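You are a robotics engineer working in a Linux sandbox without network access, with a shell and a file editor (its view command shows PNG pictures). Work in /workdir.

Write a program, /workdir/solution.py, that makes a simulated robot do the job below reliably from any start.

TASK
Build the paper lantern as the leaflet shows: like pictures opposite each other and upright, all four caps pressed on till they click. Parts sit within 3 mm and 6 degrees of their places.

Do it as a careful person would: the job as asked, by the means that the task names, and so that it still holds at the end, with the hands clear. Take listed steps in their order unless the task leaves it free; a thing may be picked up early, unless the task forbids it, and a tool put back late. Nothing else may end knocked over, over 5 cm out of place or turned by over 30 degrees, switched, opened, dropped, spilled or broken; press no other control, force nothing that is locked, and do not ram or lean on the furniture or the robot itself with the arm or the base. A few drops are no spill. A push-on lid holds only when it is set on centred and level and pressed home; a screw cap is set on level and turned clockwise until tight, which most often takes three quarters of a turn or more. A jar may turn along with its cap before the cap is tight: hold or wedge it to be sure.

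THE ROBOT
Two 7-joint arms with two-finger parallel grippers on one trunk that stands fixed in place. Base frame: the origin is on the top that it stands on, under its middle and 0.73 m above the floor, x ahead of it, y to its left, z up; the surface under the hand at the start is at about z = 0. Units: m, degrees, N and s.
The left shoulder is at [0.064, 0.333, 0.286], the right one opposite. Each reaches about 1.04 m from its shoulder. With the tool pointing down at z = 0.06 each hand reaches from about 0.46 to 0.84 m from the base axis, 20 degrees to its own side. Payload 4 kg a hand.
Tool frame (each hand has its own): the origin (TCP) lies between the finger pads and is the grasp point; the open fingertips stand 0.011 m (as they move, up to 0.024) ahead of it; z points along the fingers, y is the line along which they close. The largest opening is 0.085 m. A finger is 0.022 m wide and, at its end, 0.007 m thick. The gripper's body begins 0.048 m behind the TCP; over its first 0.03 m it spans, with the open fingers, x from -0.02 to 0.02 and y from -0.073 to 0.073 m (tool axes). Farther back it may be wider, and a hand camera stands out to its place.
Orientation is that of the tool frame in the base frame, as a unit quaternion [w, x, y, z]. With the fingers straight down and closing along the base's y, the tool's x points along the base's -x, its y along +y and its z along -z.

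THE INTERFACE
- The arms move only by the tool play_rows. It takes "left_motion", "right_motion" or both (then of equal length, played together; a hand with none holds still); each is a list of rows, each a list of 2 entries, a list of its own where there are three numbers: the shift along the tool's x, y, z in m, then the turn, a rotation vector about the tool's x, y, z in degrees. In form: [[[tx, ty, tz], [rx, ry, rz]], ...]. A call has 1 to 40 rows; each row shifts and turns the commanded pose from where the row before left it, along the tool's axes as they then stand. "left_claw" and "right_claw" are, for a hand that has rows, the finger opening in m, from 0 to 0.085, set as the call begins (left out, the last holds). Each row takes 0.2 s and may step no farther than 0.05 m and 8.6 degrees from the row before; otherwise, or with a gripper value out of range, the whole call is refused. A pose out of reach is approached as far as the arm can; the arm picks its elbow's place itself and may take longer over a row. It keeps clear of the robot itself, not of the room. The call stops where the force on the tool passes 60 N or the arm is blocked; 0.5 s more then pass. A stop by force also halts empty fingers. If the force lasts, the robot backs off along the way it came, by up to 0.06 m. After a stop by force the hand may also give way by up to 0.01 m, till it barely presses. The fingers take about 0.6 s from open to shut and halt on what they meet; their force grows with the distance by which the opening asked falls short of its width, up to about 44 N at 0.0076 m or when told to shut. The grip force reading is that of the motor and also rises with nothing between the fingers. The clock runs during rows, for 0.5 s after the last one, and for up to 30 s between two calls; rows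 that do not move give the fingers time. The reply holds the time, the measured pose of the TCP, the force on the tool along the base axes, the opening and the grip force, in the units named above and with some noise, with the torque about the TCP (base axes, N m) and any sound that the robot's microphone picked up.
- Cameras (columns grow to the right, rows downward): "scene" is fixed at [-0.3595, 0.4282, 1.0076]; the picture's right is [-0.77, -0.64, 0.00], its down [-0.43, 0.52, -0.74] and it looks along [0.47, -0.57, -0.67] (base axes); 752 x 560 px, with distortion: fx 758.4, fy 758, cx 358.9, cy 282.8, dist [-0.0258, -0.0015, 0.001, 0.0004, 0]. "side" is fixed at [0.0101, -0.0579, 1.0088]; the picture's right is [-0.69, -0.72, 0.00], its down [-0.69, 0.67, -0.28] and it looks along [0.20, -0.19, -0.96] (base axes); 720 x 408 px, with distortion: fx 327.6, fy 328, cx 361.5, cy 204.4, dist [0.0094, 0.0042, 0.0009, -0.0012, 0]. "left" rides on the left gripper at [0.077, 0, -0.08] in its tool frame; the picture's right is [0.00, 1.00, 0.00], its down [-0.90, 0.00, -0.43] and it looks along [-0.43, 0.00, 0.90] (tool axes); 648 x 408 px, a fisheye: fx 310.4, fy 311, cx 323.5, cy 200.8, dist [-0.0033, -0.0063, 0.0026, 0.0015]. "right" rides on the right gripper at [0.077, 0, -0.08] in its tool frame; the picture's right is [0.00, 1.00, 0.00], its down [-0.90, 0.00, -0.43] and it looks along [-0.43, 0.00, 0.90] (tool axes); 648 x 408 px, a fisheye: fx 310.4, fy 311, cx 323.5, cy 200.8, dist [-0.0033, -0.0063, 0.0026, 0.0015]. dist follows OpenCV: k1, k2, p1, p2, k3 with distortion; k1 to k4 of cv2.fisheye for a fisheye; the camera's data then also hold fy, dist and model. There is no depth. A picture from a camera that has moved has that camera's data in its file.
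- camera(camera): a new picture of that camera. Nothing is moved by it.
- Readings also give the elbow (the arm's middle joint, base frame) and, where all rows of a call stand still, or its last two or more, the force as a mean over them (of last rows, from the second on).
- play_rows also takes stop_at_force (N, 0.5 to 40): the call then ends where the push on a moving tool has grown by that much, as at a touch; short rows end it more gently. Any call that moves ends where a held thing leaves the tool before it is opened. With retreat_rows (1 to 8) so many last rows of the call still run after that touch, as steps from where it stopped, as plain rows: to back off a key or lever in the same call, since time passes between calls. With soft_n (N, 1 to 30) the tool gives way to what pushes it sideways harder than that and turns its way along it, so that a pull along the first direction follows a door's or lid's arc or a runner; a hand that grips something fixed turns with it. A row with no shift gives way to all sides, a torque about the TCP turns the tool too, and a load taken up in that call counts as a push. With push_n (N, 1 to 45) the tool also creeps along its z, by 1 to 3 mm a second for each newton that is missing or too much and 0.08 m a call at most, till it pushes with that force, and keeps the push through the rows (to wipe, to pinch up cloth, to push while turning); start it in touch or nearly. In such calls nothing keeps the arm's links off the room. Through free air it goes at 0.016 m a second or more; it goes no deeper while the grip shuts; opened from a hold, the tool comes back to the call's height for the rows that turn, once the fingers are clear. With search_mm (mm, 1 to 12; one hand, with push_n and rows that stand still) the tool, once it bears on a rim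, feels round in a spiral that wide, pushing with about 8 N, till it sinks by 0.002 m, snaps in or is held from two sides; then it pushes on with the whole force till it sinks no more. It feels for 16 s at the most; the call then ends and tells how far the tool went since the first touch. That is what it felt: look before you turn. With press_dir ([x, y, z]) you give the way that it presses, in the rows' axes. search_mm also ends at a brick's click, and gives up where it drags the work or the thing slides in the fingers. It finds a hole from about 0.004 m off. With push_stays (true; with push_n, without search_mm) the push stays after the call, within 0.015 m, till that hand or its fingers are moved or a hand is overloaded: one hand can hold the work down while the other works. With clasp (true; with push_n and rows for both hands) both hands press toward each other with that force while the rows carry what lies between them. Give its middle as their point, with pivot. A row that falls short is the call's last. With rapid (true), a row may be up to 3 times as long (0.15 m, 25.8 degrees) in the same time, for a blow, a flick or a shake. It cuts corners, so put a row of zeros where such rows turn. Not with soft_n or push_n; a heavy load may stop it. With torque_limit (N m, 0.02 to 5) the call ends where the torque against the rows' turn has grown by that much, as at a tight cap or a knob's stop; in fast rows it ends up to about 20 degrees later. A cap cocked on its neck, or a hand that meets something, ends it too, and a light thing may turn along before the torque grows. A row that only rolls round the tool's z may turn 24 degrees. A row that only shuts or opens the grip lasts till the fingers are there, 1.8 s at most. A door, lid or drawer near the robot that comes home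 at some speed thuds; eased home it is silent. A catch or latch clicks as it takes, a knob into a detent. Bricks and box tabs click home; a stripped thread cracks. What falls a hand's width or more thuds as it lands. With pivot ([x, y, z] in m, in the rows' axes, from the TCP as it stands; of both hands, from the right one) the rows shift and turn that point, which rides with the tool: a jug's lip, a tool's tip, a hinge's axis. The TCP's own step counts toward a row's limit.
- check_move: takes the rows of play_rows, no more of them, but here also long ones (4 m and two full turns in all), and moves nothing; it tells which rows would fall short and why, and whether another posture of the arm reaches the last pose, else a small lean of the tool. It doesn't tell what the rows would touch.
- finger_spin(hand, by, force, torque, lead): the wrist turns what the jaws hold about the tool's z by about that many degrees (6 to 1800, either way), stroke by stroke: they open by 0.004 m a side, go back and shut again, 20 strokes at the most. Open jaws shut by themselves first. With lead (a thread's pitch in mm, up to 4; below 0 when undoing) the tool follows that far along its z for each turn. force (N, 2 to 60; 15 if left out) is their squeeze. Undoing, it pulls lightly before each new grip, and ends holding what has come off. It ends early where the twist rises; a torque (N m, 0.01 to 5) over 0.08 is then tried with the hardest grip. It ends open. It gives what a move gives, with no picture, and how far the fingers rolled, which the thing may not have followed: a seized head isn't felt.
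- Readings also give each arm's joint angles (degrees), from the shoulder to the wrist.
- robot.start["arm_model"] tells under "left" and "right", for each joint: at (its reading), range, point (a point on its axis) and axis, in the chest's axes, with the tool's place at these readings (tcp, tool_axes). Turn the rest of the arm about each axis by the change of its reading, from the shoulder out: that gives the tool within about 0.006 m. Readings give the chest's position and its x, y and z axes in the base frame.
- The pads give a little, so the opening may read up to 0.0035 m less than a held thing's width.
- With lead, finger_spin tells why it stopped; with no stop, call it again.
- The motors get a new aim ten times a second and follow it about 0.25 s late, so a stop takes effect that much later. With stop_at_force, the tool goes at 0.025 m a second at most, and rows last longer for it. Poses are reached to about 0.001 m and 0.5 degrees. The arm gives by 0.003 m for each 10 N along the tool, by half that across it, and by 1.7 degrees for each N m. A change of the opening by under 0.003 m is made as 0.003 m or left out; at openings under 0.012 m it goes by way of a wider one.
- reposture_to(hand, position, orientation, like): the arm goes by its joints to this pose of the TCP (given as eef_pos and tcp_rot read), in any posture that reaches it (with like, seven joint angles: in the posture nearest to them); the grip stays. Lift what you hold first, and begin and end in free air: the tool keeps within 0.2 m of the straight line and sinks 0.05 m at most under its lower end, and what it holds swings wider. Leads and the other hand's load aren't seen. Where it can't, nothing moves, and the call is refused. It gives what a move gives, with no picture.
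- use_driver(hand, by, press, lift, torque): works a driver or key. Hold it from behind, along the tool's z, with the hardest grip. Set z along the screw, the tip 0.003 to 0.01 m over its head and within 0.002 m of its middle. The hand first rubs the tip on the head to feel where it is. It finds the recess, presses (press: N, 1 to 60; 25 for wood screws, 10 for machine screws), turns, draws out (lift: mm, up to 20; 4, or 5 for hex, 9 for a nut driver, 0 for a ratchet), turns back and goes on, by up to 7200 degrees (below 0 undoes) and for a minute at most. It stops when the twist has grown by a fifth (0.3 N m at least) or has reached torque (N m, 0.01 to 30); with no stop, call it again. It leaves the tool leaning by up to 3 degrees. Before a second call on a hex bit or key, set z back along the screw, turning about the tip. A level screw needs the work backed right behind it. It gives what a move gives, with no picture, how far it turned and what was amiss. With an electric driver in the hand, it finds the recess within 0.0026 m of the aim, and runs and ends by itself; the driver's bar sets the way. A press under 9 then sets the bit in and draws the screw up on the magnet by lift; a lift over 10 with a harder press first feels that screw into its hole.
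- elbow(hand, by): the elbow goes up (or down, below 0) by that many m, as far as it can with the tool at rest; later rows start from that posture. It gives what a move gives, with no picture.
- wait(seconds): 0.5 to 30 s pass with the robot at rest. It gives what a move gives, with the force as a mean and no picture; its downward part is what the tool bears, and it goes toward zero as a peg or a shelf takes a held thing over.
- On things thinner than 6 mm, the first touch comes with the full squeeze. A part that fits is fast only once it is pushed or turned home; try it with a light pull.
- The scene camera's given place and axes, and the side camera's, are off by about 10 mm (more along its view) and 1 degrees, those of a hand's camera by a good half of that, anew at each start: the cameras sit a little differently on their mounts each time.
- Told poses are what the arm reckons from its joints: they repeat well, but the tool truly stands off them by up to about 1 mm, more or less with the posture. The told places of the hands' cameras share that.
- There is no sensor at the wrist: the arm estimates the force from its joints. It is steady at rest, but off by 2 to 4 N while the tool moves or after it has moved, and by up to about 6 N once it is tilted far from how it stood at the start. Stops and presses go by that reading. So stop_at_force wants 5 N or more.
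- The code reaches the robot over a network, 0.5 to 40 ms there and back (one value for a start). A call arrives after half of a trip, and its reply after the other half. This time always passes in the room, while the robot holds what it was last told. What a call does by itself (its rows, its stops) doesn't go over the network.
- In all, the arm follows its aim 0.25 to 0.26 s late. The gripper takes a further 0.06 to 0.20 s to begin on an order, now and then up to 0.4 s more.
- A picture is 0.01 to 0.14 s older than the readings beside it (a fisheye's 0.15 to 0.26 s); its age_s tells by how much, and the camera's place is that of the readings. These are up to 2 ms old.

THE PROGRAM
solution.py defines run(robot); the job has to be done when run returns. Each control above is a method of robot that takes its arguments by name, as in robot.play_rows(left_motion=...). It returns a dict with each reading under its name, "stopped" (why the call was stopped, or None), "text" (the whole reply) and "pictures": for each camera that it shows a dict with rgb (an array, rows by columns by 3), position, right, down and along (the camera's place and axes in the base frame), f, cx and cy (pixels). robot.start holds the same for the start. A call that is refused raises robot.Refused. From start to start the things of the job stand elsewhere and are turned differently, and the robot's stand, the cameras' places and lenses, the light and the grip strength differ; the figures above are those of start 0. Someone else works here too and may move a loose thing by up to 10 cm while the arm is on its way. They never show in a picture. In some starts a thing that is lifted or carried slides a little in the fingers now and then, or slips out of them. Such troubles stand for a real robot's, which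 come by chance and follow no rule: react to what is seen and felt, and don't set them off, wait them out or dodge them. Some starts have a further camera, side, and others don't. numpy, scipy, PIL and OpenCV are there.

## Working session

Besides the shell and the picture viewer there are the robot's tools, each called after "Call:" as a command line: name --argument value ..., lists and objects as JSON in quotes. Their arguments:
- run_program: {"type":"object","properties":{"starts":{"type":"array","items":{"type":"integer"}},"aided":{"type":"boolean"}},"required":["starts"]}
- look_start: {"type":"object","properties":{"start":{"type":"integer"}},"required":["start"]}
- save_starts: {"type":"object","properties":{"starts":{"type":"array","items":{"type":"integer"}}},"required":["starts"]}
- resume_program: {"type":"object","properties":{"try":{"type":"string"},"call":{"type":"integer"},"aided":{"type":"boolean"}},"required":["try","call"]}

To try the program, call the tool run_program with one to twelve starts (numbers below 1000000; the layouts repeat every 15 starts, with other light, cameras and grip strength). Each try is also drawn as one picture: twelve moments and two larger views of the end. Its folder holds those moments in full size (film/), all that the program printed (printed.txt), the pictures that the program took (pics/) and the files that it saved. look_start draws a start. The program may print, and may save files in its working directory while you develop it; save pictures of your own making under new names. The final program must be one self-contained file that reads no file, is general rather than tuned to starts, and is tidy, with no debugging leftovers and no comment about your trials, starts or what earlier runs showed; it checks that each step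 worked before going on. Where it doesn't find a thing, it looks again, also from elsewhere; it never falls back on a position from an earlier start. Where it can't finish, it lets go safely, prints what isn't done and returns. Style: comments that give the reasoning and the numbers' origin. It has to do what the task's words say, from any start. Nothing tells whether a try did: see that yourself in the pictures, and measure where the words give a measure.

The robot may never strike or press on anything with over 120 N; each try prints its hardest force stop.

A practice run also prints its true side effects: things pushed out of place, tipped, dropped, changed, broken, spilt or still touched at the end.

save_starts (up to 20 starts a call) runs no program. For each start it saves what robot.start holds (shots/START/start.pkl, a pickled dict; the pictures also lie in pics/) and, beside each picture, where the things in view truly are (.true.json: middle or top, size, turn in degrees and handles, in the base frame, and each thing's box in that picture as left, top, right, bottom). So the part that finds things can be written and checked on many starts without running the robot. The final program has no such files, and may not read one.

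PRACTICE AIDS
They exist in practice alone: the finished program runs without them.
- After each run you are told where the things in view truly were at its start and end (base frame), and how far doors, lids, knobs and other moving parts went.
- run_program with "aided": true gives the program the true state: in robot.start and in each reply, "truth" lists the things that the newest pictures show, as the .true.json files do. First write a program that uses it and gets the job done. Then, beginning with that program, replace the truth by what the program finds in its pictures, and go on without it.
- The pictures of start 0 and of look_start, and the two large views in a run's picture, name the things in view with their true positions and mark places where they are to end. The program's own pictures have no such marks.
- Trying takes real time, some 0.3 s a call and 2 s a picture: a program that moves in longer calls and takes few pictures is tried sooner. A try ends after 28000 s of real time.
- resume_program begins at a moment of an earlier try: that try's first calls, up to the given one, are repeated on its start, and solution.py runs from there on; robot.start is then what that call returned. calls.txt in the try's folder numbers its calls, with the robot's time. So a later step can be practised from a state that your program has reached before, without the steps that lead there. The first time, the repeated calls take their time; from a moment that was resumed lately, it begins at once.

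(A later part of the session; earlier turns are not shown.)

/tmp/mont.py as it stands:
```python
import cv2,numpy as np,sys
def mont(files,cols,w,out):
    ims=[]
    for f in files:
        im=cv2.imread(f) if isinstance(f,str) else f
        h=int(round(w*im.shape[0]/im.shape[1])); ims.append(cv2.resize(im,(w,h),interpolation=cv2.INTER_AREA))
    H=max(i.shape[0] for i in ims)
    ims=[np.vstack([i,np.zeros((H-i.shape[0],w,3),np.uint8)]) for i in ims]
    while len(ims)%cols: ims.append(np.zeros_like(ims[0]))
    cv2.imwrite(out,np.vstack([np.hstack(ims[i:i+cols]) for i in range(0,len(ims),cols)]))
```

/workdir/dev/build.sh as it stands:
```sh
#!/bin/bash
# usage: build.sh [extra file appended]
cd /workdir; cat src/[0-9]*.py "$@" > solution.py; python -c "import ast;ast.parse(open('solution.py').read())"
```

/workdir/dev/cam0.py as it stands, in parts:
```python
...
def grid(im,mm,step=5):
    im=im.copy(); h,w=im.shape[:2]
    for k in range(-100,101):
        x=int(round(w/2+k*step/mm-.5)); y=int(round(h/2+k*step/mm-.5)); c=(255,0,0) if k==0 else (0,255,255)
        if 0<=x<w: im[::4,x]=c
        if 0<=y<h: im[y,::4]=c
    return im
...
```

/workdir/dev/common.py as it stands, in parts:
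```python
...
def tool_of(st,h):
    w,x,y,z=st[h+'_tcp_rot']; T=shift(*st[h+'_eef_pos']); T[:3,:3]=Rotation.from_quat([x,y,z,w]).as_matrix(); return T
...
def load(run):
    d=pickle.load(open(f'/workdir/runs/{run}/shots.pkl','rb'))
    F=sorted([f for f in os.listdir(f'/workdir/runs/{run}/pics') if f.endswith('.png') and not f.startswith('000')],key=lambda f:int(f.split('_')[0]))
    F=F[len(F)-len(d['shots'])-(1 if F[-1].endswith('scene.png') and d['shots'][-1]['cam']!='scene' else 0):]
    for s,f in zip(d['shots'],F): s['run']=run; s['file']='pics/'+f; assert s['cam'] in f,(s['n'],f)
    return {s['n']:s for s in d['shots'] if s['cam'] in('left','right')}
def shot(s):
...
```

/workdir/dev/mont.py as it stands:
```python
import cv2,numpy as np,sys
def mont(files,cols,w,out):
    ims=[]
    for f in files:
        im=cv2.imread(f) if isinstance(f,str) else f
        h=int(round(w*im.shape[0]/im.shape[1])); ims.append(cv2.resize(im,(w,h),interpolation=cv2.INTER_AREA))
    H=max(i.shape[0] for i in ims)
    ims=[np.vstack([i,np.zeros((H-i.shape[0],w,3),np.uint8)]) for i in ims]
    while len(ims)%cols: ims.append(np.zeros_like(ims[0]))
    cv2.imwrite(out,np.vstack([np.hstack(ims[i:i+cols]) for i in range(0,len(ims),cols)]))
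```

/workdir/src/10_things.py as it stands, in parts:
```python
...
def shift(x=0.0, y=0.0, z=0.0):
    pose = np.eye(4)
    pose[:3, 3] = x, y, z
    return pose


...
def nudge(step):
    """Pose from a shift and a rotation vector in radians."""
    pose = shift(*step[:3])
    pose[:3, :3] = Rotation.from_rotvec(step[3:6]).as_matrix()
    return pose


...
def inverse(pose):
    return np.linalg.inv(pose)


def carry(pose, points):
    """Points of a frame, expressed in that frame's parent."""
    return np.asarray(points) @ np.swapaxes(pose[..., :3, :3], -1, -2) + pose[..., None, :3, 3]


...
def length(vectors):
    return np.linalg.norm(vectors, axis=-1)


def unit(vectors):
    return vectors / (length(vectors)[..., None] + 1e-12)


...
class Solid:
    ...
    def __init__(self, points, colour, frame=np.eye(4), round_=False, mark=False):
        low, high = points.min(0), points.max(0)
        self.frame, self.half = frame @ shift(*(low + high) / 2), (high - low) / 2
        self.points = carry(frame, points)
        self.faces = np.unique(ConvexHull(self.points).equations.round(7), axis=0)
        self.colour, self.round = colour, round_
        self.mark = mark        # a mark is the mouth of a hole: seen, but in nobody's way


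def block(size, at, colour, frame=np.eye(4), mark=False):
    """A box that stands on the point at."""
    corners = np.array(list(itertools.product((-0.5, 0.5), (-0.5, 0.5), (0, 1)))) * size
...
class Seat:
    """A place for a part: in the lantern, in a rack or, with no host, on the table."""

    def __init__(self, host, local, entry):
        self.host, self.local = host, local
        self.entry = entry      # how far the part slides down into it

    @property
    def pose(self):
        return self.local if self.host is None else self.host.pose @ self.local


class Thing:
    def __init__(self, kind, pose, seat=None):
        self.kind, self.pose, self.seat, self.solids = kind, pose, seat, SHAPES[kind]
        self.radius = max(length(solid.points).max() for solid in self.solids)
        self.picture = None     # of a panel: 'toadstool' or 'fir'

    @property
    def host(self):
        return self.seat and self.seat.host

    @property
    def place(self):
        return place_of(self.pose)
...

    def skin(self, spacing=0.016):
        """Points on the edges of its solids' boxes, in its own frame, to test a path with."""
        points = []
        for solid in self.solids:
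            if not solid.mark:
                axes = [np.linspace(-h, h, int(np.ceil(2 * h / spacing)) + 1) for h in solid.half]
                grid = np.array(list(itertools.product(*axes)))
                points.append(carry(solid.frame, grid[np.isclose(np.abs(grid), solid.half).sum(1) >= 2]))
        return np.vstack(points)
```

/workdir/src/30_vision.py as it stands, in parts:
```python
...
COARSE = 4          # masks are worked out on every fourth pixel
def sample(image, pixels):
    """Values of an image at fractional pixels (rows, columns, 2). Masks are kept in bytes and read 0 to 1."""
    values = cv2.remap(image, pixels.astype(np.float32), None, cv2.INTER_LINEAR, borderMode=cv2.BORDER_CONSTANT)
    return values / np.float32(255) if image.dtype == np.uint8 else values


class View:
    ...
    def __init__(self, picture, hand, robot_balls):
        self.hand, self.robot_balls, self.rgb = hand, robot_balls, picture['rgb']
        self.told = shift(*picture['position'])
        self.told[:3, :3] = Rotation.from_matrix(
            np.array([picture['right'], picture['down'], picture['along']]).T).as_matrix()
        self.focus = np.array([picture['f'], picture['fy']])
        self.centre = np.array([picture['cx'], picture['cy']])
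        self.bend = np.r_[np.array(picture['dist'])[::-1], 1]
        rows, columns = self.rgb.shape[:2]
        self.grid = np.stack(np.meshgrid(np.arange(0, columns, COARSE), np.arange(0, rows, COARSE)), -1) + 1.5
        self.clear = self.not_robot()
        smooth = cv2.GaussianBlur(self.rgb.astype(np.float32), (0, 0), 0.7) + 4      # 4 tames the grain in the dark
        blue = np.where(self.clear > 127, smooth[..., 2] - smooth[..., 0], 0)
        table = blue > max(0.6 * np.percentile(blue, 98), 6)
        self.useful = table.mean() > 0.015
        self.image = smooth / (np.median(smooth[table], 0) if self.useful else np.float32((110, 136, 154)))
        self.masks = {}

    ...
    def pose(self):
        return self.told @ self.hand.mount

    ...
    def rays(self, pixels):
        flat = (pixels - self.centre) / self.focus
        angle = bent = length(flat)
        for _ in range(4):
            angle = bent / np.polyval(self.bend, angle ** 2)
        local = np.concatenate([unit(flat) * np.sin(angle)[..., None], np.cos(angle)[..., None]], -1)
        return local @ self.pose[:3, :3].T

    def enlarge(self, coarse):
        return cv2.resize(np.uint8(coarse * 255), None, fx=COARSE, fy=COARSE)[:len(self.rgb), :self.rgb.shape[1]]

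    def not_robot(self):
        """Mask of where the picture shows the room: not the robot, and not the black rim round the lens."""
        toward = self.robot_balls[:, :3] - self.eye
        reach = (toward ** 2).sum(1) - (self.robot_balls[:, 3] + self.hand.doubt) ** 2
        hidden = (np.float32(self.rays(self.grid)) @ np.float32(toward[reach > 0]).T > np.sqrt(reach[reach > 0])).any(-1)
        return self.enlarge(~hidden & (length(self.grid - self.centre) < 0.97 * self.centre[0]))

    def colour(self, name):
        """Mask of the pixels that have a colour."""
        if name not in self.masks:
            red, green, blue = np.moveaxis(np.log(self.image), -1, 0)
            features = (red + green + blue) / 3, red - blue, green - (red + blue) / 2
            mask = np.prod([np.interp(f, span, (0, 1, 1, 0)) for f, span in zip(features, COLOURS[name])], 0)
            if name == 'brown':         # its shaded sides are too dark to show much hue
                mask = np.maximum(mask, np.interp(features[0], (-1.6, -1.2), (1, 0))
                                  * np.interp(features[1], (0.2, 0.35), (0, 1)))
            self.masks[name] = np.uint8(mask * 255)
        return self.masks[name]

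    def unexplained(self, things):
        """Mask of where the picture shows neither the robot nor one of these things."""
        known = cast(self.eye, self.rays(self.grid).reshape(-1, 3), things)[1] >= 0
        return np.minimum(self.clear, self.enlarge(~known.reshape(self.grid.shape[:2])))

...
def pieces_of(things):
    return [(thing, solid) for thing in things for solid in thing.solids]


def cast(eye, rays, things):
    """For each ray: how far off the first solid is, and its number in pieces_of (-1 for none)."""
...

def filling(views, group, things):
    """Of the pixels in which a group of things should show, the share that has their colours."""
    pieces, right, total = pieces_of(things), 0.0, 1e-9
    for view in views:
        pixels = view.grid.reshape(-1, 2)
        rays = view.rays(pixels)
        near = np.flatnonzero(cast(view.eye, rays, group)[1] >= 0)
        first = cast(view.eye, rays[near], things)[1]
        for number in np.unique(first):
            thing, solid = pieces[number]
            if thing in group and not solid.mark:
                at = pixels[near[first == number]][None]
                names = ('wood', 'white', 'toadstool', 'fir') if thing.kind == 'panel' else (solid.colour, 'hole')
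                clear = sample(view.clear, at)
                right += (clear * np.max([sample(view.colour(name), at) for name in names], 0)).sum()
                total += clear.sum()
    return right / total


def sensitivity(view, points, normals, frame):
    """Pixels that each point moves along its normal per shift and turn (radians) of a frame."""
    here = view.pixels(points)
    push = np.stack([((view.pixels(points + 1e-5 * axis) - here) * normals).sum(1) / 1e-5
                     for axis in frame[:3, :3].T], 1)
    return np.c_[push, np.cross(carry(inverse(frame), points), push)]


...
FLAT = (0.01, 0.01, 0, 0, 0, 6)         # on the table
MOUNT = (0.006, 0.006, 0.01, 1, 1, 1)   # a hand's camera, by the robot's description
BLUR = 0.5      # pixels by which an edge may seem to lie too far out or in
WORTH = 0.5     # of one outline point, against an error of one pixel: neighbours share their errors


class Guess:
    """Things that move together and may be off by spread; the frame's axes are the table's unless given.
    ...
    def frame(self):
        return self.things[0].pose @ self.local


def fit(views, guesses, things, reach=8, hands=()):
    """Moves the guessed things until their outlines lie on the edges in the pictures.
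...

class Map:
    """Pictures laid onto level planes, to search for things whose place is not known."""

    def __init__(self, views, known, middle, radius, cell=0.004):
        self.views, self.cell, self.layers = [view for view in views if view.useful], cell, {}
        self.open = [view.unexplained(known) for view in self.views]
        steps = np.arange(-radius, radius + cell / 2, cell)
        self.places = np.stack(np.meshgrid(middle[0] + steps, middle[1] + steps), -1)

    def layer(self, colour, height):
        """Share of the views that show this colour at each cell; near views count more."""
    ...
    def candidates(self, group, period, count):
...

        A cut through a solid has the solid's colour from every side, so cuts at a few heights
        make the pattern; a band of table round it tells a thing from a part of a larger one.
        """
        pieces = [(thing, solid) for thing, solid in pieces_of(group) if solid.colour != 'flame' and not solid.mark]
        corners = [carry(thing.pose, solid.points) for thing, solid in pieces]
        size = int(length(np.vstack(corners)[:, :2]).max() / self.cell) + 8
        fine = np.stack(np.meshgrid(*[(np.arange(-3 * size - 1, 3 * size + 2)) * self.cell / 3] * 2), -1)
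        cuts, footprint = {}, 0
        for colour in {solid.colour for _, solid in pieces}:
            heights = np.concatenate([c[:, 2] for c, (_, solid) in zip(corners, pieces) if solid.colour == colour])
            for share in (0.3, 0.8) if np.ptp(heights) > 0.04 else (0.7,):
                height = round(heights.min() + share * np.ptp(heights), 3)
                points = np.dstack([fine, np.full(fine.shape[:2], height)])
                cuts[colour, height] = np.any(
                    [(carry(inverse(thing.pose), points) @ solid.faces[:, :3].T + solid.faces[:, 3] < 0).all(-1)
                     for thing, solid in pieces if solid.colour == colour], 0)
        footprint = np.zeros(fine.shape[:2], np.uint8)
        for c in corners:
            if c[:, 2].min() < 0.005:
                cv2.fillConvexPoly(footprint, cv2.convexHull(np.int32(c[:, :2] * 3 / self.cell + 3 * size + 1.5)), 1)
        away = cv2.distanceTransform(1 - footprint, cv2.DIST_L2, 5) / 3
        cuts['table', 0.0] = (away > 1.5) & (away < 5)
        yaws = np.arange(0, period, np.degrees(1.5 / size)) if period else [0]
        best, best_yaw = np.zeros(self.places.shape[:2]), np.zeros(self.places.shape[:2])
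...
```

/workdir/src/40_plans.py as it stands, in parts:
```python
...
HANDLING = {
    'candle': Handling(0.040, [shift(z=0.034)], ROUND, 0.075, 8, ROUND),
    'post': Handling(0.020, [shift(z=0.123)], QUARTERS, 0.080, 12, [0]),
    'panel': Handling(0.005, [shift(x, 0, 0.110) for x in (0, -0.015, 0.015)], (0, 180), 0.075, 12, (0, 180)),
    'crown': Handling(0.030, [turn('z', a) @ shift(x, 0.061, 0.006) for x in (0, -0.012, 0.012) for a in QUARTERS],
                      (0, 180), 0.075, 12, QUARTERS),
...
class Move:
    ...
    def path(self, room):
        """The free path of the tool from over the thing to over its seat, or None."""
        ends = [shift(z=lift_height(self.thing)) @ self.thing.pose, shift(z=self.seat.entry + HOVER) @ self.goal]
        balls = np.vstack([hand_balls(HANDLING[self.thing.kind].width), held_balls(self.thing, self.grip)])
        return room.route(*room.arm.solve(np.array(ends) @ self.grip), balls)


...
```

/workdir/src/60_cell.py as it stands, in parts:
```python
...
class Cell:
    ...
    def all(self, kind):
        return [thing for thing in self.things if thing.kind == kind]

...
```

```bash
cd /workdir && ls runs | tail -40; ls runs/017_start24 runs/017_start24/film; cat runs/017_start24/printed.txt | cut -c1-170 | head -90
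```

```text
002_start9
003_start9
004_start13
005_start13
006_start13
007_start13
008_start28
009_start103
009_start118
009_start13
009_start133
009_start43
009_start58
009_start73
009_start88
010_start13
011_start0
011_start3
012_start0
014_start13
014_start4
015_start11
015_start3
016_start3
017_start15
017_start16
017_start17
017_start19
017_start20
017_start21
017_start22
017_start23
017_start24
017_start25
017_start27
017_start29
018_start3
runs/017_start24:
calls.txt
film
film.png
pics
printed.txt
shots.pkl
solution.py

runs/017_start24/film:
00_0s.png
01_45s.png
02_84s.png
03_118s.png
04_164s.png
05_232s.png
06_326s.png
07_464s.png
08_644s.png
09_753s.png
10_886s.png
11_954s.png
  mount left [-2.002  9.409 -8.075] [ 0.267 -0.271  0.975]
  mount right [ 0.446  1.689 -2.467] [-0.389 -0.273  0.21 ]
MOVE [131] t=198 right candle [ 0.661 -0.126  0.   ] cost 1 lean 0/0 cpu 0.4
    [135] fetch candle(1) 0.95/87 by [-0.5  0.   0. ] [ 0.  0. -1.] err [-0.2  1.2  0. ] 0.0 t0 
    [148] look_at_held candle(1) 0.85/73 by [ 0.9  0.  -1.6] [-0.  -0.8 -0. ] err [ 0.8  0.1 -1.7] 0.0 t0 
    [152] look_at_held candle(1) 0.90/71 by [0.1 0.  0.7] [ 0.1  0.1 -0. ] err [ 0.1  0.8 -0.2] -0.1 t1 
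    [152] look_at_held base(1) 0.99/352 by [-0.3  0.2  0. ] [ 0.  0. -0.] err [-0.8  0.8  0.1] 0.1 t0 
    [161] let_go base(2) 0.98/395 by [-0.1  0.1 -0. ] [0. 0. 0.] err [-0.9  0.9  0.1] 0.1 t0 
    [161] let_go candle(1) 0.85/59 by [0. 0. 0.] [0. 0. 0.] err [ 0.1  0.9 -0. ] 0.1 t0 
MOVE [161] t=239 right post [0.309 0.138 0.01 ] cost 4 lean 0/0 cpu 0.8
    [165] fetch post rack(5) 0.92/283 by [-1.6 -0.1  0. ] [ 0.   0.  -0.1] 
    [165] fetch post(1) 0.93/73 by [ 0.2 -0.2 -0. ] [-0.   0.  -0.1] err [-1.6  0.9 -0.5] 0.0 t0 
    [179] look_at_held post(1) 0.74/73 by [ 0.1 -0.3  0.1] [-0.3 -0.1  0.1] err [-0.6  0.6  0. ] 0.1 t0 
    [183] look_at_held post(1) 0.98/93 by [-0.5 -0.3  0.7] [ 0.3 -0.1  0. ] err [-0.7  1.8  0.8] -0.1 t1 
    [183] look_at_held base(2) 0.94/284 by [-0.2 -0.   0. ] [ 0.  0. -0.] err [-1.1  0.9  0.1] 0.1 t0 
    [192] let_go base(3) 0.91/338 by [ 0.  0. -0.] [0.  0.  0.2] err [-1.   0.9  0.1] 0.2 t0 
    [192] let_go post(1) 0.77/81 by [0. 0. 0.] [0. 0. 0.] err [-0.9  1.2 -0.5] 0.2 t0 
MOVE [192] t=280 left post [0.351 0.281 0.01 ] cost 2 lean 0/0 cpu 0.6
    [199] fetch post rack(4) 0.87/284 by [ 0.5 -0.7  0. ] [ 0.   0.  -0.2] 
    [199] fetch post(1) 0.89/64 by [-0.   0.2  0. ] [-0.2 -0.   0.2] err [-1.2  0.5 -0.5] -0.6 t0 
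    [211] look_at_held post(1) 0.92/63 by [-0.4  0.1  0.6] [ 0.3 -0.1 -0. ] err [-0.2  0.8  0.3] -0.6 t0 
    [215] look_at_held post(1) 0.93/82 by [-0.1  0.1  0.6] [-0.2 -0.   0. ] err [0.4 1.3 1.2] -0.6 t0 
    [215] look_at_held base(3) 0.90/310 by [1.5 0.1 0. ] [ 0.   0.  -0.1] err [0.5 1.  0.1] 0.1 t0 
    [224] let_go base(4) 0.92/370 by [-0.1 -0.6  0. ] [ 0.  0. -0.] err [0.4 0.5 0.1] 0.1 t0 
    [224] let_go post(1) 0.94/77 by [0. 0. 0.] [0. 0. 0.] err [-0.7  0.4 -0.5] 0.1 t0 
MOVE [224] t=326 right post [0.337 0.233 0.01 ] cost 2 lean 0/0 cpu 0.5
    [231] fetch post rack(3) 0.93/273 by [-1.2 -0.  -0. ] [ 0.  0. -0.] 
    [231] fetch post(1) 0.96/67 by [-0.2 -0.   0. ] [0.2 0.1 0.3] err [-2.1  0.8 -0.5] -0.5 t0 
    [245] look_at_held post(1) 0.95/91 by [0.4 0.1 1.8] [-0.   0.2 -0. ] err [-1.3  0.6  1.6] 0.5 t0 
    [249] look_at_held post(1) 0.80/95 by [-0.2  0.1 -0.6] [ 0.2 -0.3 -0. ] err [-1.1  1.   0.7] 0.3 t0 
    [249] look_at_held base(4) 0.90/405 by [-1.2  0.5 -0. ] [ 0.   0.  -0.2] err [-0.8  1.   0.1] -0.1 t0 
    [258] let_go base(5) 0.92/418 by [-0.2 -0.2  0. ] [0.  0.  0.1] err [-1.   0.8  0.1] -0.0 t0 
    [258] let_go post(1) 0.83/82 by [-0.  0.  0.] [ 0.  0. -0.] err [-1.   0.8 -0.5] 1.0 t0 
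MOVE [258] t=379 left post [0.321 0.185 0.01 ] cost 2 lean 0/0 cpu 0.1
    [265] fetch post rack(2) 0.90/234 by [ 1.1 -0.6  0. ] [0. 0. 0.] 
    [265] fetch post(1) 0.88/77 by [-0.4  0.   0. ] [-0.1 -0.1  0. ] err [-0.5  0.2 -0.5] 0.1 t0 
    [279] look_at_held post(1) 0.76/84 by [-0.8  0.3  0.4] [-0.1  0.  -0.1] err [-0.2  0.9  0.4] 0.0 t0 
    [283] look_at_held post(1) 0.97/73 by [-0.5  0.2  1.8] [-0.2  0.2 -0. ] err [0.  1.6 1.9] -0.1 t0 
    [283] look_at_held base(5) 0.81/291 by [ 1.3 -0.3  0. ] [0.  0.  0.1] err [0.3 0.5 0.1] 0.1 t0 
    [292] let_go base(6) 0.88/449 by [ 0.1 -0.2  0. ] [0. 0. 0.] err [0.4 0.4 0.1] 0.2 t0 
    [292] let_go post(1) 0.89/79 by [0. 0. 0.] [0. 0. 0.] err [ 0.1  0.5 -0.5] 0.2 t0 
MOVE [292] t=425 left panel [ 0.302 -0.268  0.006] cost 5 lean 1/0 cpu 1.3
    [296] fetch panel rack(5) 0.78/466 by [1.8 0.3 0. ] [ 0.   0.  -0.1] err [ 1.6  0.8 -0. ] 0.3 t0 
    [296] fetch panel(1) 0.63/123 by [ 0.1 -0.1 -0. ] [ 0.1 -0.   0.5] err [-1.2  0.3  0. ] 0.8 t2 toadstool
    [310] look_at_held panel(1) 0.39/72 by [ 0. -0.  0.] [-0.4 -0.1 -0.1] err [0.5 0.3 0.1] -0.3 t0 toadstool
    [315] look_at_held panel(1) 0.96/48 by [-0.5 -0.1 -1.1] [-0.1  0.7  0.1] err [ 1.9  0.8 -1.1] 0.0 t0 toadstool
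    [315] look_at_held base(6) 0.92/342 by [0.3 0.4 0. ] [ 0.   0.  -0.1] err [0.6 0.8 0.1] 0.1 t0 
    [324] let_go base(7) 0.88/502 by [ 0.  -0.2  0. ] [0. 0. 0.] err [0.6 0.6 0.1] 0.1 t0 
    [324] let_go panel(1) 0.68/47 by [0. 0. 0.] [0. 0. 0.] err [ 1.5  0.6 -0. ] 0.1 t0 toadstool
MOVE [324] t=482 right panel [ 0.439 -0.259  0.006] cost 5 lean 1/0 cpu 0.6
    [331] fetch panel rack(4) 0.70/452 by [-0.1  0.9  0. ] [0.  0.  0.4] err [ 3.4  0.7 -0. ] -0.2 t0 
    [331] fetch panel(1) 0.79/128 by [0.1 0.  0. ] [ 0.2  0.  -0.5] err [0.2 1.4 0. ] -0.8 t0 toadstool
    [345] look_at_held panel(1) 0.88/69 by [-0.4  0.1  2.2] [-0.1 -0.2 -0.3] err [0.1 0.4 1.7] -0.2 t0 toadstool
    [349] look_at_held panel(1) 1.00/46 by [-1.2 -0.1  1.8] [-0.   0.9  0.5] err [1.4 1.8 4.2] 0.2 t0 toadstool
    [349] look_at_held base(7) 0.90/354 by [-1.9  0.9 -0. ] [0. 0. 0.] err [-1.2  1.5  0.1] 0.2 t0 
  [354] t=530.1 play_rows stopped in row 29 (right hand): the force on the tool change [] [0.526, -0.1127, 0.1508] F [2.7, 0.9, 2.0] 0.0052 40.7
    [358] let_go base(8) 0.79/556 by [-0.1 -0.3  0. ] [ 0.   0.  -0.1] err [-1.3  1.2  0.1] 0.1 t0 
    [358] let_go panel(1) 0.61/41 by [0. 0. 0.] [0. 0. 0.] err [-1.2  1.2 -0. ] 0.1 t0 toadstool
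MOVE [358] t=534 left panel [ 0.394 -0.26   0.006] cost 1 lean 1/0 cpu 0.5
    [365] fetch panel rack(3) 0.54/373 by [ 1.2 -0.2  0. ] [ 0.   0.  -0.2] err [ 4.6  0.5 -0. ] -0.5 t0 
    [365] fetch panel(1) 0.68/123 by [-0.4  0.1  0. ] [ 0.   0.  -0.1] err [ 0.2  1.  -0. ] 0.3 t0 fir
    [379] look_at_held panel(1) 0.69/74 by [-0.8  0.1  1.1] [-0.5  0.2 -0.4] err [0.2 0.2 0.4] -0.1 t1 fir
    [383] look_at_held panel(1) 1.00/49 by [-0.7 -0.  -0.4] [-0.1  1.1 -0.1] err [ 1.3 -1.   0.6] 0.1 t1 fir
    [383] look_at_held base(8) 0.83/367 by [ 1.5 -0.5  0. ] [ 0.  0. -0.] err [0.2 0.7 0.1] 0.0 t0 
    [390] let_go base(9) 0.81/550 by [-0.3 -0.3  0. ] [ 0.   0.  -0.1] err [-0.1  0.4  0.1] -0.1 t0 
    [390] let_go panel(1) 0.88/48 by [0. 0. 0.] [0. 0. 0.] err [ 0.8 -0.5 -0. ] -0.1 t0 fir
MOVE [390] t=585 right panel [ 0.349 -0.265  0.006] cost 1 lean 0/0 cpu 0.7
    [397] fetch panel rack(2) 0.70/347 by [0.9 0.6 0. ] [ 0.   0.  -0.2] err [ 4.5  1.1 -0. ] 0.3 t0 
    [397] fetch panel(1) 1.00/129 by [0.9 0.1 0. ] [ 0.1 -0.  -0. ] err [-0.5  1.9 -0. ] 0.2 t0 fir
    [411] look_at_held panel(1) 0.93/72 by [-0.7  0.   2.9] [-0.1  0.3 -0.1] err [-0.6  0.4  3.2] 0.2 t0 fir
    [415] look_at_held panel(1) 1.00/46 by [-1.5 -0.   1.7] [0.1 0.7 0.1] err [-0.3 -0.8  4.9] -0.3 t0 fir
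    [415] look_at_held base(9) 0.85/385 by [-1.2  0.3 -0. ] [0.  0.  0.4] err [-1.4  0.7  0.1] 0.3 t0 
  [420] t=634.5 play_rows stopped in row 29 (right hand): the force on the tool change [] [0.5665, -0.0386, 0.1507] F [1.8, -2.1, 3.4] 0.0052 41.0
    [424] let_go base(10) 0.73/555 by [0.2 0.1 0. ] [ 0.   0.  -0.1] err [-1.2  0.8  0.1] 0.3 t0 
    [424] let_go panel(1) 1.00/41 by [ 0. -0.  0.] [0. 0. 0.] err [-0.2  1.1 -0. ] 0.3 t0 fir
MOVE [424] t=638 right crown [ 0.486  0.254 -0.   ] cost 2 lean 0/0 cpu 1.4
    [428] fetch crown(1) 0.95/465 by [-0.5 -0.2  0. ] [0. 0. 0.] err [-1.7  1.1  0.1] 0.6 t0 
    [442] look_at_held crown(1) 0.88/453 by [-1.2  0.2 -0. ] [ 0.  -0.1 -0. ] err [-0.7  0.8  0.2] -0.4 t0 
    [446] look_at_held crown(1) 0.81/444 by [ 0.1 -0.   0.5] [0.1 0.1 0.1] err [-1.2  1.   0.8] 0.1 t0 
    [446] look_at_held base(10) 0.49/120 by [ 0.5  0.4 -0. ] [0.  0.  0.1] err [-0.7  1.3  0.1] 0.4 t0 
    [455] let_go base(11) 0.72/520 by [0.1 0.1 0. ] [ 0.   0.  -0.4] err [-0.6  1.4  0.1] 0.0 t0 
    [455] let_go crown(1) 0.79/341 by [0. 0. 0.] [0. 0. 0.] err [-0.6  1.4  0.1] 0.0 t0 
MOVE [455] t=682 left cap [0.614 0.301 0.   ] cost 1 lean 0/0 cpu 2.0
    [462] fetch cap(1) 0.77/44 by [ 0.4 -0.9  0. ] [ 0.   0.  -0.2] err [-0.9  0.7  0. ] -0.0 t0 
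    [476] look_at_held cap(1) 1.00/25 by [-0.4 -0.   0.9] [-0.   0.1 -0. ] err [-0.3  0.1  1. ] -0.0 t0 
    [480] look_at_held cap(1) 0.86/7 by [ 0.1 -0.  -0.1] [-0. -0.  0.] err [-0.2  0.8  1. ] -0.0 t0 
    [480] look_at_held base(11) 0.77/409 by [ 1.  -0.3  0. ] [0.  0.  0.2] err [0.4 1.1 0.1] 0.3 t0 
  [485] t=731.7 play_rows stopped in row 5 (left hand): the force on the tool changed  [] [0.4719, -0.128, 0.1966] F [0.3, 0.6, 0.0] 0.022 43.3
    [489] let_go base(12) 0.86/472 by [-0.2  0.3  0. ] [ 0.   0.  -0.1] err [0.3 1.4 0.1] 0.1 t0 
    [489] let_go cap(1) 0.00/0 by [0. 0. 0.] [0. 0. 0.] err [ 0.4  1.2 -2. ] 0.1 t0 
```

View /workdir/start0/pics/000_scene.png

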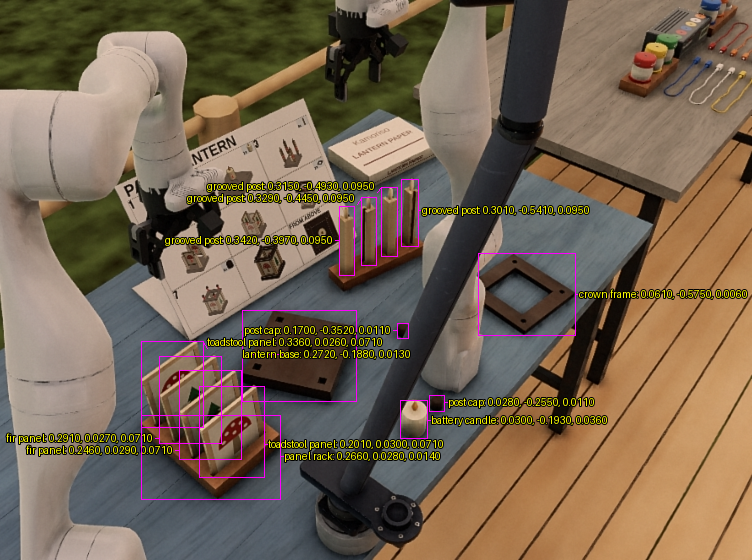

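```bash
cd /workdir && grep -n "MOVE\|Going\|Not fin\|CHECK" runs/017_start19/printed.txt | cut -c1-200 | tail -8; sed -n '/^MOVE \[3/,$p' runs/017_start19/printed.txt | cut -c1-220 | grep -v "^END" | head -20; sed -n '318,345p' runs/017_start19/calls.txt | cut -c1-200
```

```text
7:  [146] CHECK left hand would fall short: row 30 (row 30: the arm would meet the robot's body; short by 0.024 m and 2.0 degrees; no clear posture reaches the last pose from here; it does with the to
14:MOVE [180] t=303 right post [ 0.178 -0.407  0.01 ] cost 94 lean 45/45 cpu 0.6
23:MOVE [210] t=351 right post [ 0.227 -0.495  0.01 ] cost 52 lean 15/15 cpu 0.4
32:MOVE [243] t=398 right post [ 0.202 -0.451  0.01 ] cost 39 lean 15/15 cpu 0.3
41:MOVE [277] t=444 right post [ 0.251 -0.539  0.01 ] cost 19 lean 0/0 cpu 0.7
50:MOVE [311] t=496 left panel [0.098 0.025 0.006] cost 10 lean 1/0 cpu 0.8
53:Going on after: the panel slipped out of the left hand
54:Not finished: lost
MOVE [311] t=496 left panel [0.098 0.025 0.006] cost 10 lean 1/0 cpu 0.8
    [318] fetch panel rack(5) 0.81/524 by [ 0.6 -0.1  0. ] [ 0.  0. -0.] err [ 0.2 -1.  -0. ] 0.0 t0 
    [318] fetch panel(1) 0.52/129 by [0.6 0.1 0. ] [-0.   0.  -0.1] err [ 1.3  0.2 -0. ] -0.1 t2 toadstool
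Going on after: the panel slipped out of the left hand
Not finished: lost
real time 1409 s, cpu 108 s
                                                                                                                                                                                                                            
318 515.1 s camera
319 516.0 s check_move
320 517.0 s play_rows
321 520.2 s play_rows
322 521.3 s play_rows
323 522.3 s play_rows
324 523.3 s play_rows
325 524.3 s play_rows
326 526.3 s play_rows
327 527.7 s play_rows
328 530.5 s wait
329 530.8 s camera
```

```bash
cd /workdir && sed -i 's/^WORTH = 0.5 /WORTH = 0.3 /' src/30_vision.py && dev/build.sh && cat > /tmp/ef.py <<'EOF'
import sys; sys.path.insert(0,'/workdir/dev')
from common import *
import collections
R=collections.defaultdict(list); rng=np.random.default_rng(0)
for d in sorted(glob.glob('/workdir/runs/01[57]_*')):
    run=d.split('/')[-1]
    try: S=load(run)
    except Exception as e: continue
    for n,s in S.items():
        if 'fetch' not in s['tag'] or 'look_at' in s['tag']: continue
        v,T=shot(s); tool=tool_of(s['state'],s['cam'])
        th=min([t for t in T if t.kind in HANDLING],key=lambda t:min(length(carry(t.pose,t.skin())-carry(tool,[(0,0,0.08)])[0])))
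        host=th.host or th; G=[host]+[t for t in T if t.host is host]; P=[t.pose.copy() for t in G]
        for dist in (0,0.008,0.02,0.045):
            a=rng.uniform(0,6.28); row=[]
            for spread,reach in (((0.002,0.002,0,0,0,1),5),(FLAT,12)):
                for t,p in zip(G,P): t.pose=shift(dist*np.cos(a),dist*np.sin(a))@p
                g=fit([v],[Guess(G,spread)],T,reach); f=filling([v],G,T)
                row+=[g.share,f,length(host.place-P[0][:3,3])*1e3]
            R[th.kind,dist].append(row)
for k in sorted(R):
    A=np.array(R[k]); print(k,len(A))
    if k[1]==0: print('   min',A.min(0),'\n   p10',np.percentile(A,10,0),'\n   max',A.max(0))
    else:
        for name,o in(('tight',0),('wide',3)):
            bad=A[A[:,o+2]>4]; ok=A[A[:,o+2]<=4]
            print('   ',name,'caught',len(ok),'missed',len(bad),'missed max share/fill/prod',bad[:,o:o+2].max(0) if len(bad) else '',(bad[:,o]*bad[:,o+1]).max().round(2) if len(bad) else '')
EOF
OPENBLAS_NUM_THREADS=1 python /tmp/ef.py
```

```text
('candle', 0) 8
   min [0.778 0.867 0.189 0.758 0.867 0.186] 
   p10 [0.779 0.883 0.248 0.768 0.883 0.25 ] 
   max [0.977 0.955 0.524 0.977 0.955 0.512]
('candle', 0.008) 8
    tight caught 0 missed 8 missed max share/fill/prod [0.182 0.756] 0.14
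    wide caught 8 missed 0 missed max share/fill/prod  
('candle', 0.02) 8
    tight caught 0 missed 8 missed max share/fill/prod [0.069 0.505] 0.03
    wide caught 0 missed 8 missed max share/fill/prod [0.143 0.65 ] 0.09
('candle', 0.045) 8
    tight caught 0 missed 8 missed max share/fill/prod [0.03  0.406] 0.01
    wide caught 0 missed 8 missed max share/fill/prod [0.183 0.505] 0.09
('cap', 0) 24
   min [0.717 0.864 0.145 0.619 0.858 0.163] 
   p10 [0.884 0.901 0.177 0.863 0.904 0.195] 
   max [1.    0.978 1.294 1.    0.974 2.735]
('cap', 0.008) 24
    tight caught 0 missed 24 missed max share/fill/prod [0.319 0.855] 0.24
    wide caught 24 missed 0 missed max share/fill/prod  
('cap', 0.02) 24
    tight caught 0 missed 24 missed max share/fill/prod [0.096 0.459] 0.04
    wide caught 0 missed 24 missed max share/fill/prod [0.261 0.865] 0.23
('cap', 0.045) 24
    tight caught 0 missed 24 missed max share/fill/prod [0. 0.] 0.0
    wide caught 0 missed 24 missed max share/fill/prod [0.143 0.157] 0.02
('crown', 0) 6
   min [0.957 0.981 0.413 0.959 0.981 0.417] 
   p10 [0.96  0.981 0.475 0.963 0.981 0.475] 
   max [0.983 0.986 0.917 0.981 0.986 0.931]
('crown', 0.008) 6
    tight caught 0 missed 6 missed max share/fill/prod [0.48  0.925] 0.44
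    wide caught 6 missed 0 missed max share/fill/prod  
('crown', 0.02) 6
    tight caught 0 missed 6 missed max share/fill/prod [0.38  0.711] 0.26
    wide caught 0 missed 6 missed max share/fill/prod [0.375 0.671] 0.24
('crown', 0.045) 6
    tight caught 0 missed 6 missed max share/fill/prod [0.299 0.437] 0.13
    wide caught 0 missed 6 missed max share/fill/prod [0.33  0.464] 0.15
('panel', 0) 25
   min [0.664 0.834 0.173 0.661 0.833 0.163] 
   p10 [0.758 0.875 0.439 0.757 0.876 0.441] 
   max [0.992 0.948 4.1   0.992 0.949 4.293]
('panel', 0.008) 25
    tight caught 3 missed 22 missed max share/fill/prod [0.68  0.898] 0.6
    wide caught 20 missed 5 missed max share/fill/prod [0.885 0.905] 0.78
('panel', 0.02) 25
    tight caught 0 missed 25 missed max share/fill/prod [0.531 0.825] 0.44
    wide caught 2 missed 23 missed max share/fill/prod [0.56  0.863] 0.48
('panel', 0.045) 25
    tight caught 0 missed 25 missed max share/fill/prod [0.525 0.9  ] 0.47
    wide caught 0 missed 25 missed max share/fill/prod [0.613 0.901] 0.47
('post', 0) 32
   min [0.791 0.791 0.093 0.787 0.776 0.09 ] 
   p10 [0.905 0.905 0.257 0.896 0.905 0.253] 
   max [0.983 0.959 1.521 0.983 0.959 4.091]
('post', 0.008) 32
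    tight caught 4 missed 28 missed max share/fill/prod [0.736 0.912] 0.66
    wide caught 31 missed 1 missed max share/fill/prod [0.791 0.776] 0.61
('post', 0.02) 32
    tight caught 0 missed 32 missed max share/fill/prod [0.555 0.811] 0.41
    wide caught 6 missed 26 missed max share/fill/prod [0.878 0.9  ] 0.79
('post', 0.045) 32
    tight caught 0 missed 32 missed max share/fill/prod [0.526 0.773] 0.29
    wide caught 0 missed 32 missed max share/fill/prod [0.638 0.8  ] 0.51
```

```bash
cd /workdir && cp -r src /workdir/dev/src_v1 && python - <<'EOF'
import re
def sub(path, old, new, count=1):
    s=open(path).read()
    assert s.count(old)>=1,(path,old[:60])
    open(path,'w').write(s.replace(old,new,count))

# ---------------- things
p='src/10_things.py'
sub(p,'''        self.picture = None     # of a panel: 'toadstool' or 'fir'
''','''        self.picture = None     # of a panel: 'toadstool' or 'fir'
        self.seats = {}         # of a rack or the base: its seats, by the kind of part
''')
sub(p,'''    def skin(self, spacing=0.016):''','''    @property
    def pale(self):
        return self.solids[0].colour in ('wood', 'white')

    @property
    def shades(self):
        """The colours that its pixels may have."""
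        own = {solid.colour for solid in self.solids} | {'hole'}
        return tuple(sorted(own | {'white', 'toadstool', 'fir'} if self.kind == 'panel' else own))

    def core(self, count=80):
        """Points spread through its body, in its own frame."""
        corners = np.vstack([solid.points for solid in self.solids])
        points = np.random.default_rng(0).uniform(corners.min(0), corners.max(0), (4 * count, 3))
        return points[np.any([solid.holds(points) for solid in self.solids], 0)][:count]

    def skin(self, spacing=0.016):''')
sub(p,'''        self.mark = mark        # a mark is the mouth of a hole: seen, but in nobody's way
''','''        self.mark = mark        # a mark is the mouth of a hole: seen, but in nobody's way

    def holds(self, points):
        return (points @ self.faces[:, :3].T + self.faces[:, 3] < 0).all(-1)
''')

# ---------------- vision
p='src/30_vision.py'
sub(p,'''        """Mask of the pixels that have a colour."""
        if name not in self.masks:
''','''        """Mask of the pixels that have a colour, or one of a tuple of colours."""
        if isinstance(name, tuple) and name not in self.masks:
            self.masks[name] = np.max([self.colour(one) for one in name], 0)
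        if name not in self.masks:
''')
s=open(p).read()
a=s.index('def filling('); b=s.index('def sensitivity(')
s=s[:a]+'''def filling(views, group, things):
    """Of the pixels in which a group of things should show, the share that has their colours, and their number."""
    owners, right, total = np.array([thing for thing, _ in pieces_of(things)]), 0.0, 0.0
    for view in views:
        near = np.flatnonzero(cast(view.eye, view.grid_rays, group)[1] >= 0)
        shown = owners[cast(view.eye, view.grid_rays[near], things)[1]]
        for thing in set(group) & set(shown):
            pixels = view.grid.reshape(1, -1, 2)[:, near[shown == thing]]
            clear = sample(view.clear, pixels)
            right, total = right + (clear * sample(view.colour(thing.shades), pixels)).sum(), total + clear.sum()
    return right / max(total, 1), total * COARSE ** 2


'''+s[b:]
s=s.replace('''        self.clear = self.not_robot()
''','''        self.grid_local = np.float32(self.rays(self.grid).reshape(-1, 3) @ self.pose[:3, :3])
        self.clear = self.not_robot()
''')
s=s.replace('''    def enlarge(self, coarse):
        return cv2.resize(np.uint8(coarse * 255), None, fx=COARSE, fy=COARSE)[:len(self.rgb), :self.rgb.shape[1]]
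''','''    @property
    def grid_rays(self):
        return self.grid_local @ np.float32(self.pose[:3, :3].T)

    def enlarge(self, coarse):
        mask = cv2.resize(np.uint8(coarse.reshape(self.grid.shape[:2]) * 255), None, fx=COARSE, fy=COARSE)
        return mask[:len(self.rgb), :self.rgb.shape[1]]
''')
s=s.replace('''        hidden = (np.float32(self.rays(self.grid)) @ np.float32(toward[reach > 0]).T > np.sqrt(reach[reach > 0])).any(-1)
        return self.enlarge(~hidden & (length(self.grid - self.centre) < 0.97 * self.centre[0]))''','''        hidden = (self.grid_rays @ np.float32(toward[reach > 0]).T > np.sqrt(reach[reach > 0])).any(-1)
        return self.enlarge(~hidden & (length(self.grid - self.centre).ravel() < 0.97 * self.centre[0]))''')
s=s.replace('''        known = cast(self.eye, self.rays(self.grid).reshape(-1, 3), things)[1] >= 0
        return np.minimum(self.clear, self.enlarge(~known.reshape(self.grid.shape[:2])))''','''        return np.minimum(self.clear, self.enlarge(cast(self.eye, self.grid_rays, things)[1] < 0))''')
s=s.replace('''                cuts[colour, height] = np.any(
                    [(carry(inverse(thing.pose), points) @ solid.faces[:, :3].T + solid.faces[:, 3] < 0).all(-1)
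                     for thing, solid in pieces if solid.colour == colour], 0)''','''                cuts[colour, height] = np.any([solid.holds(carry(inverse(thing.pose), points))
                                               for thing, solid in pieces if solid.colour == colour], 0)''')
s=s.replace("        cuts, footprint = {}, 0\n","        cuts = {}\n")
s=s.replace('''class Map:
    """Pictures''','''def agreement(views, guess, things):
    """How well a fitted guess agrees with the pictures, from 0 to 1.

    A thing in its true place reaches 0.55 or more. Where little of its outline stands out, its
    colour has to speak alone.
    """
    share = (guess.share * guess.points + 0.8 * FEW) / (guess.points + FEW)
    return share * filling(views, guess.things, things)[0]


def best_fit(views, group, things, ways, frame=None, bonus=0.1):
    """Fits a group in several ways, keeps the best and gives its agreement.

    A way is a start pose for the group's first thing, a spread and a reach. The first way is the
    likeliest, and is kept unless another agrees better by bonus.
    """
    members, results = [inverse(group[0].pose) @ thing.pose for thing in group], []
    for start, spread, reach in ways:
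        for thing, member in zip(group, members):
            thing.pose = start @ member
        guess = fit(views, [Guess(group, spread, frame)], things, reach)
        results.append((agreement(views, guess, things), group[0].pose))
        if results[0][0] + bonus > 0.9:
            break
    score, pose = max(results, key=lambda result: result[0] + bonus * (result is results[0]))
    for thing, member in zip(group, members):
        thing.pose = pose @ member
    return score


class Map:
    """Pictures''')
s=s.replace('''MOUNT = (0.006''','''FREE = (0.01, 0.01, 0.01, 8, 8, 8)      # lying on other things
STEADY = (0.002, 0.002, 0, 0, 0, 1)     # on the table, and seen before
MOUNT = (0.006''')
s=s.replace('''neighbours share their errors
''','''neighbours share their errors
FEW = 6         # so many outline points tell as much as no evidence
''')
s=s.rstrip('\n')+'''

    def landings(self, thing, things, top, count=3):
        """Likeliest poses of a thing that fell, on the table or on other things, below the height top.

        Chance poses are let down onto the model and scored by the colour that they take in; the
        best are varied by less and less.
        """
        chance, core, cell = np.random.default_rng(0), thing.core(), self.cell
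        hull = np.vstack([core] + [solid.points[::1 + 2 * solid.round] for solid in thing.solids])
        shades = tuple(shade for shade in thing.shades if shade != 'hole')
        volume = np.dstack([self.layer(shades, height) for height in np.arange(cell / 2, top, cell)])
        eye = np.r_[self.places.mean((0, 1)), 50.0]
        downward = unit(np.c_[self.places.reshape(-1, 2), np.zeros(volume[..., 0].size)] - eye)
        ground = np.maximum(0, eye[2] + cast(eye, downward, things)[0] * downward[:, 2]).reshape(volume.shape[:2])

        def cells(points):
            at = np.int32((points - np.r_[self.places[0, 0] - cell / 2, 0]) / cell)[..., (1, 0, 2)]
            return tuple(np.moveaxis(np.clip(at, 0, np.array(volume.shape) - 1), -1, 0))

        volume *= np.arange(cell / 2, top, cell) > ground[..., None]
        found = []
        for _ in range(count):
            weights = cv2.blur(volume.max(2), (3, 3)).clip(0).ravel().astype(float) ** 6 + 1e-12
            seeds = self.places.reshape(-1, 2)[chance.choice(weights.size, 3000, p=weights / weights.sum())]
            turns = Rotation.from_quat(chance.normal(size=(len(seeds), 4)))
            turns = Rotation.from_matrix([flattened(m) if n % 3 else m for n, m in enumerate(turns.as_matrix())])
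            places = seeds - turns.apply(core[chance.integers(len(core), size=len(seeds))] - core.mean(0))[:, :2]
            for spread in np.geomspace(1, 0.1, 7):
                points = (hull - core.mean(0)) @ np.swapaxes(turns.as_matrix(), 1, 2)
                points[..., :2] += places[:, None]
                heights = (ground[cells(points)[:2]] - points[..., 2]).max(1)
                points[..., 2] += heights[:, None]
                scores = volume[cells(points[:, :len(core)])].mean(1)
                best = np.argsort(-scores)[:60]
                pose = shift(*places[best[0]], heights[best[0]]) @ nudge(np.r_[0, 0, 0, turns[best[0]].as_rotvec()])
                noise = chance.normal(size=(60, 30, 5)) * (np.arange(30) > 0)[:, None] * spread
                noise = noise.reshape(-1, 5) * (0.008, 0.008, 0.1, 0.1, 0.2)
                turns = Rotation.from_rotvec(noise[:, 2:]) * turns[best.repeat(30)]
                places = places[best.repeat(30)] + noise[:, :2]
            found.append((pose @ shift(*-core.mean(0)), scores.max()))
            volume[length(self.places - pose[:2, 3]) < 0.6 * np.ptp(core, axis=0).max() + 0.01] = 0
        return found


def flattened(turned):
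    """A rotation matrix, turned the least so that one of its axes stands upright."""
    axis = turned[:, np.abs(turned[2]).argmax()]
    axis = axis * np.sign(axis[2])
    return Rotation.from_rotvec(unit(np.cross(axis, (0, 0, 1))) * np.arccos(min(1, axis[2]))).as_matrix() @ turned


'''
open(p,'w').write(s)
EOF
grep -n "STEADY" src/*.py
```

```text
src/30_vision.py:225:STEADY = (0.002, 0.002, 0, 0, 0, 1)     # on the table, and seen before
src/70_job.py:14:STEADY = (0.002, 0.002, 0, 0, 0, 1)                 # the lantern, since it was last seen
src/70_job.py:102:        guesses = [Guess([thing], spread, upright)] + ([Guess(self.cell.family(host), STEADY)] if host else [])
src/70_job.py:130:        fit([view], [Guess(cell.family(thing.host or thing), STEADY)], cell.things)
```

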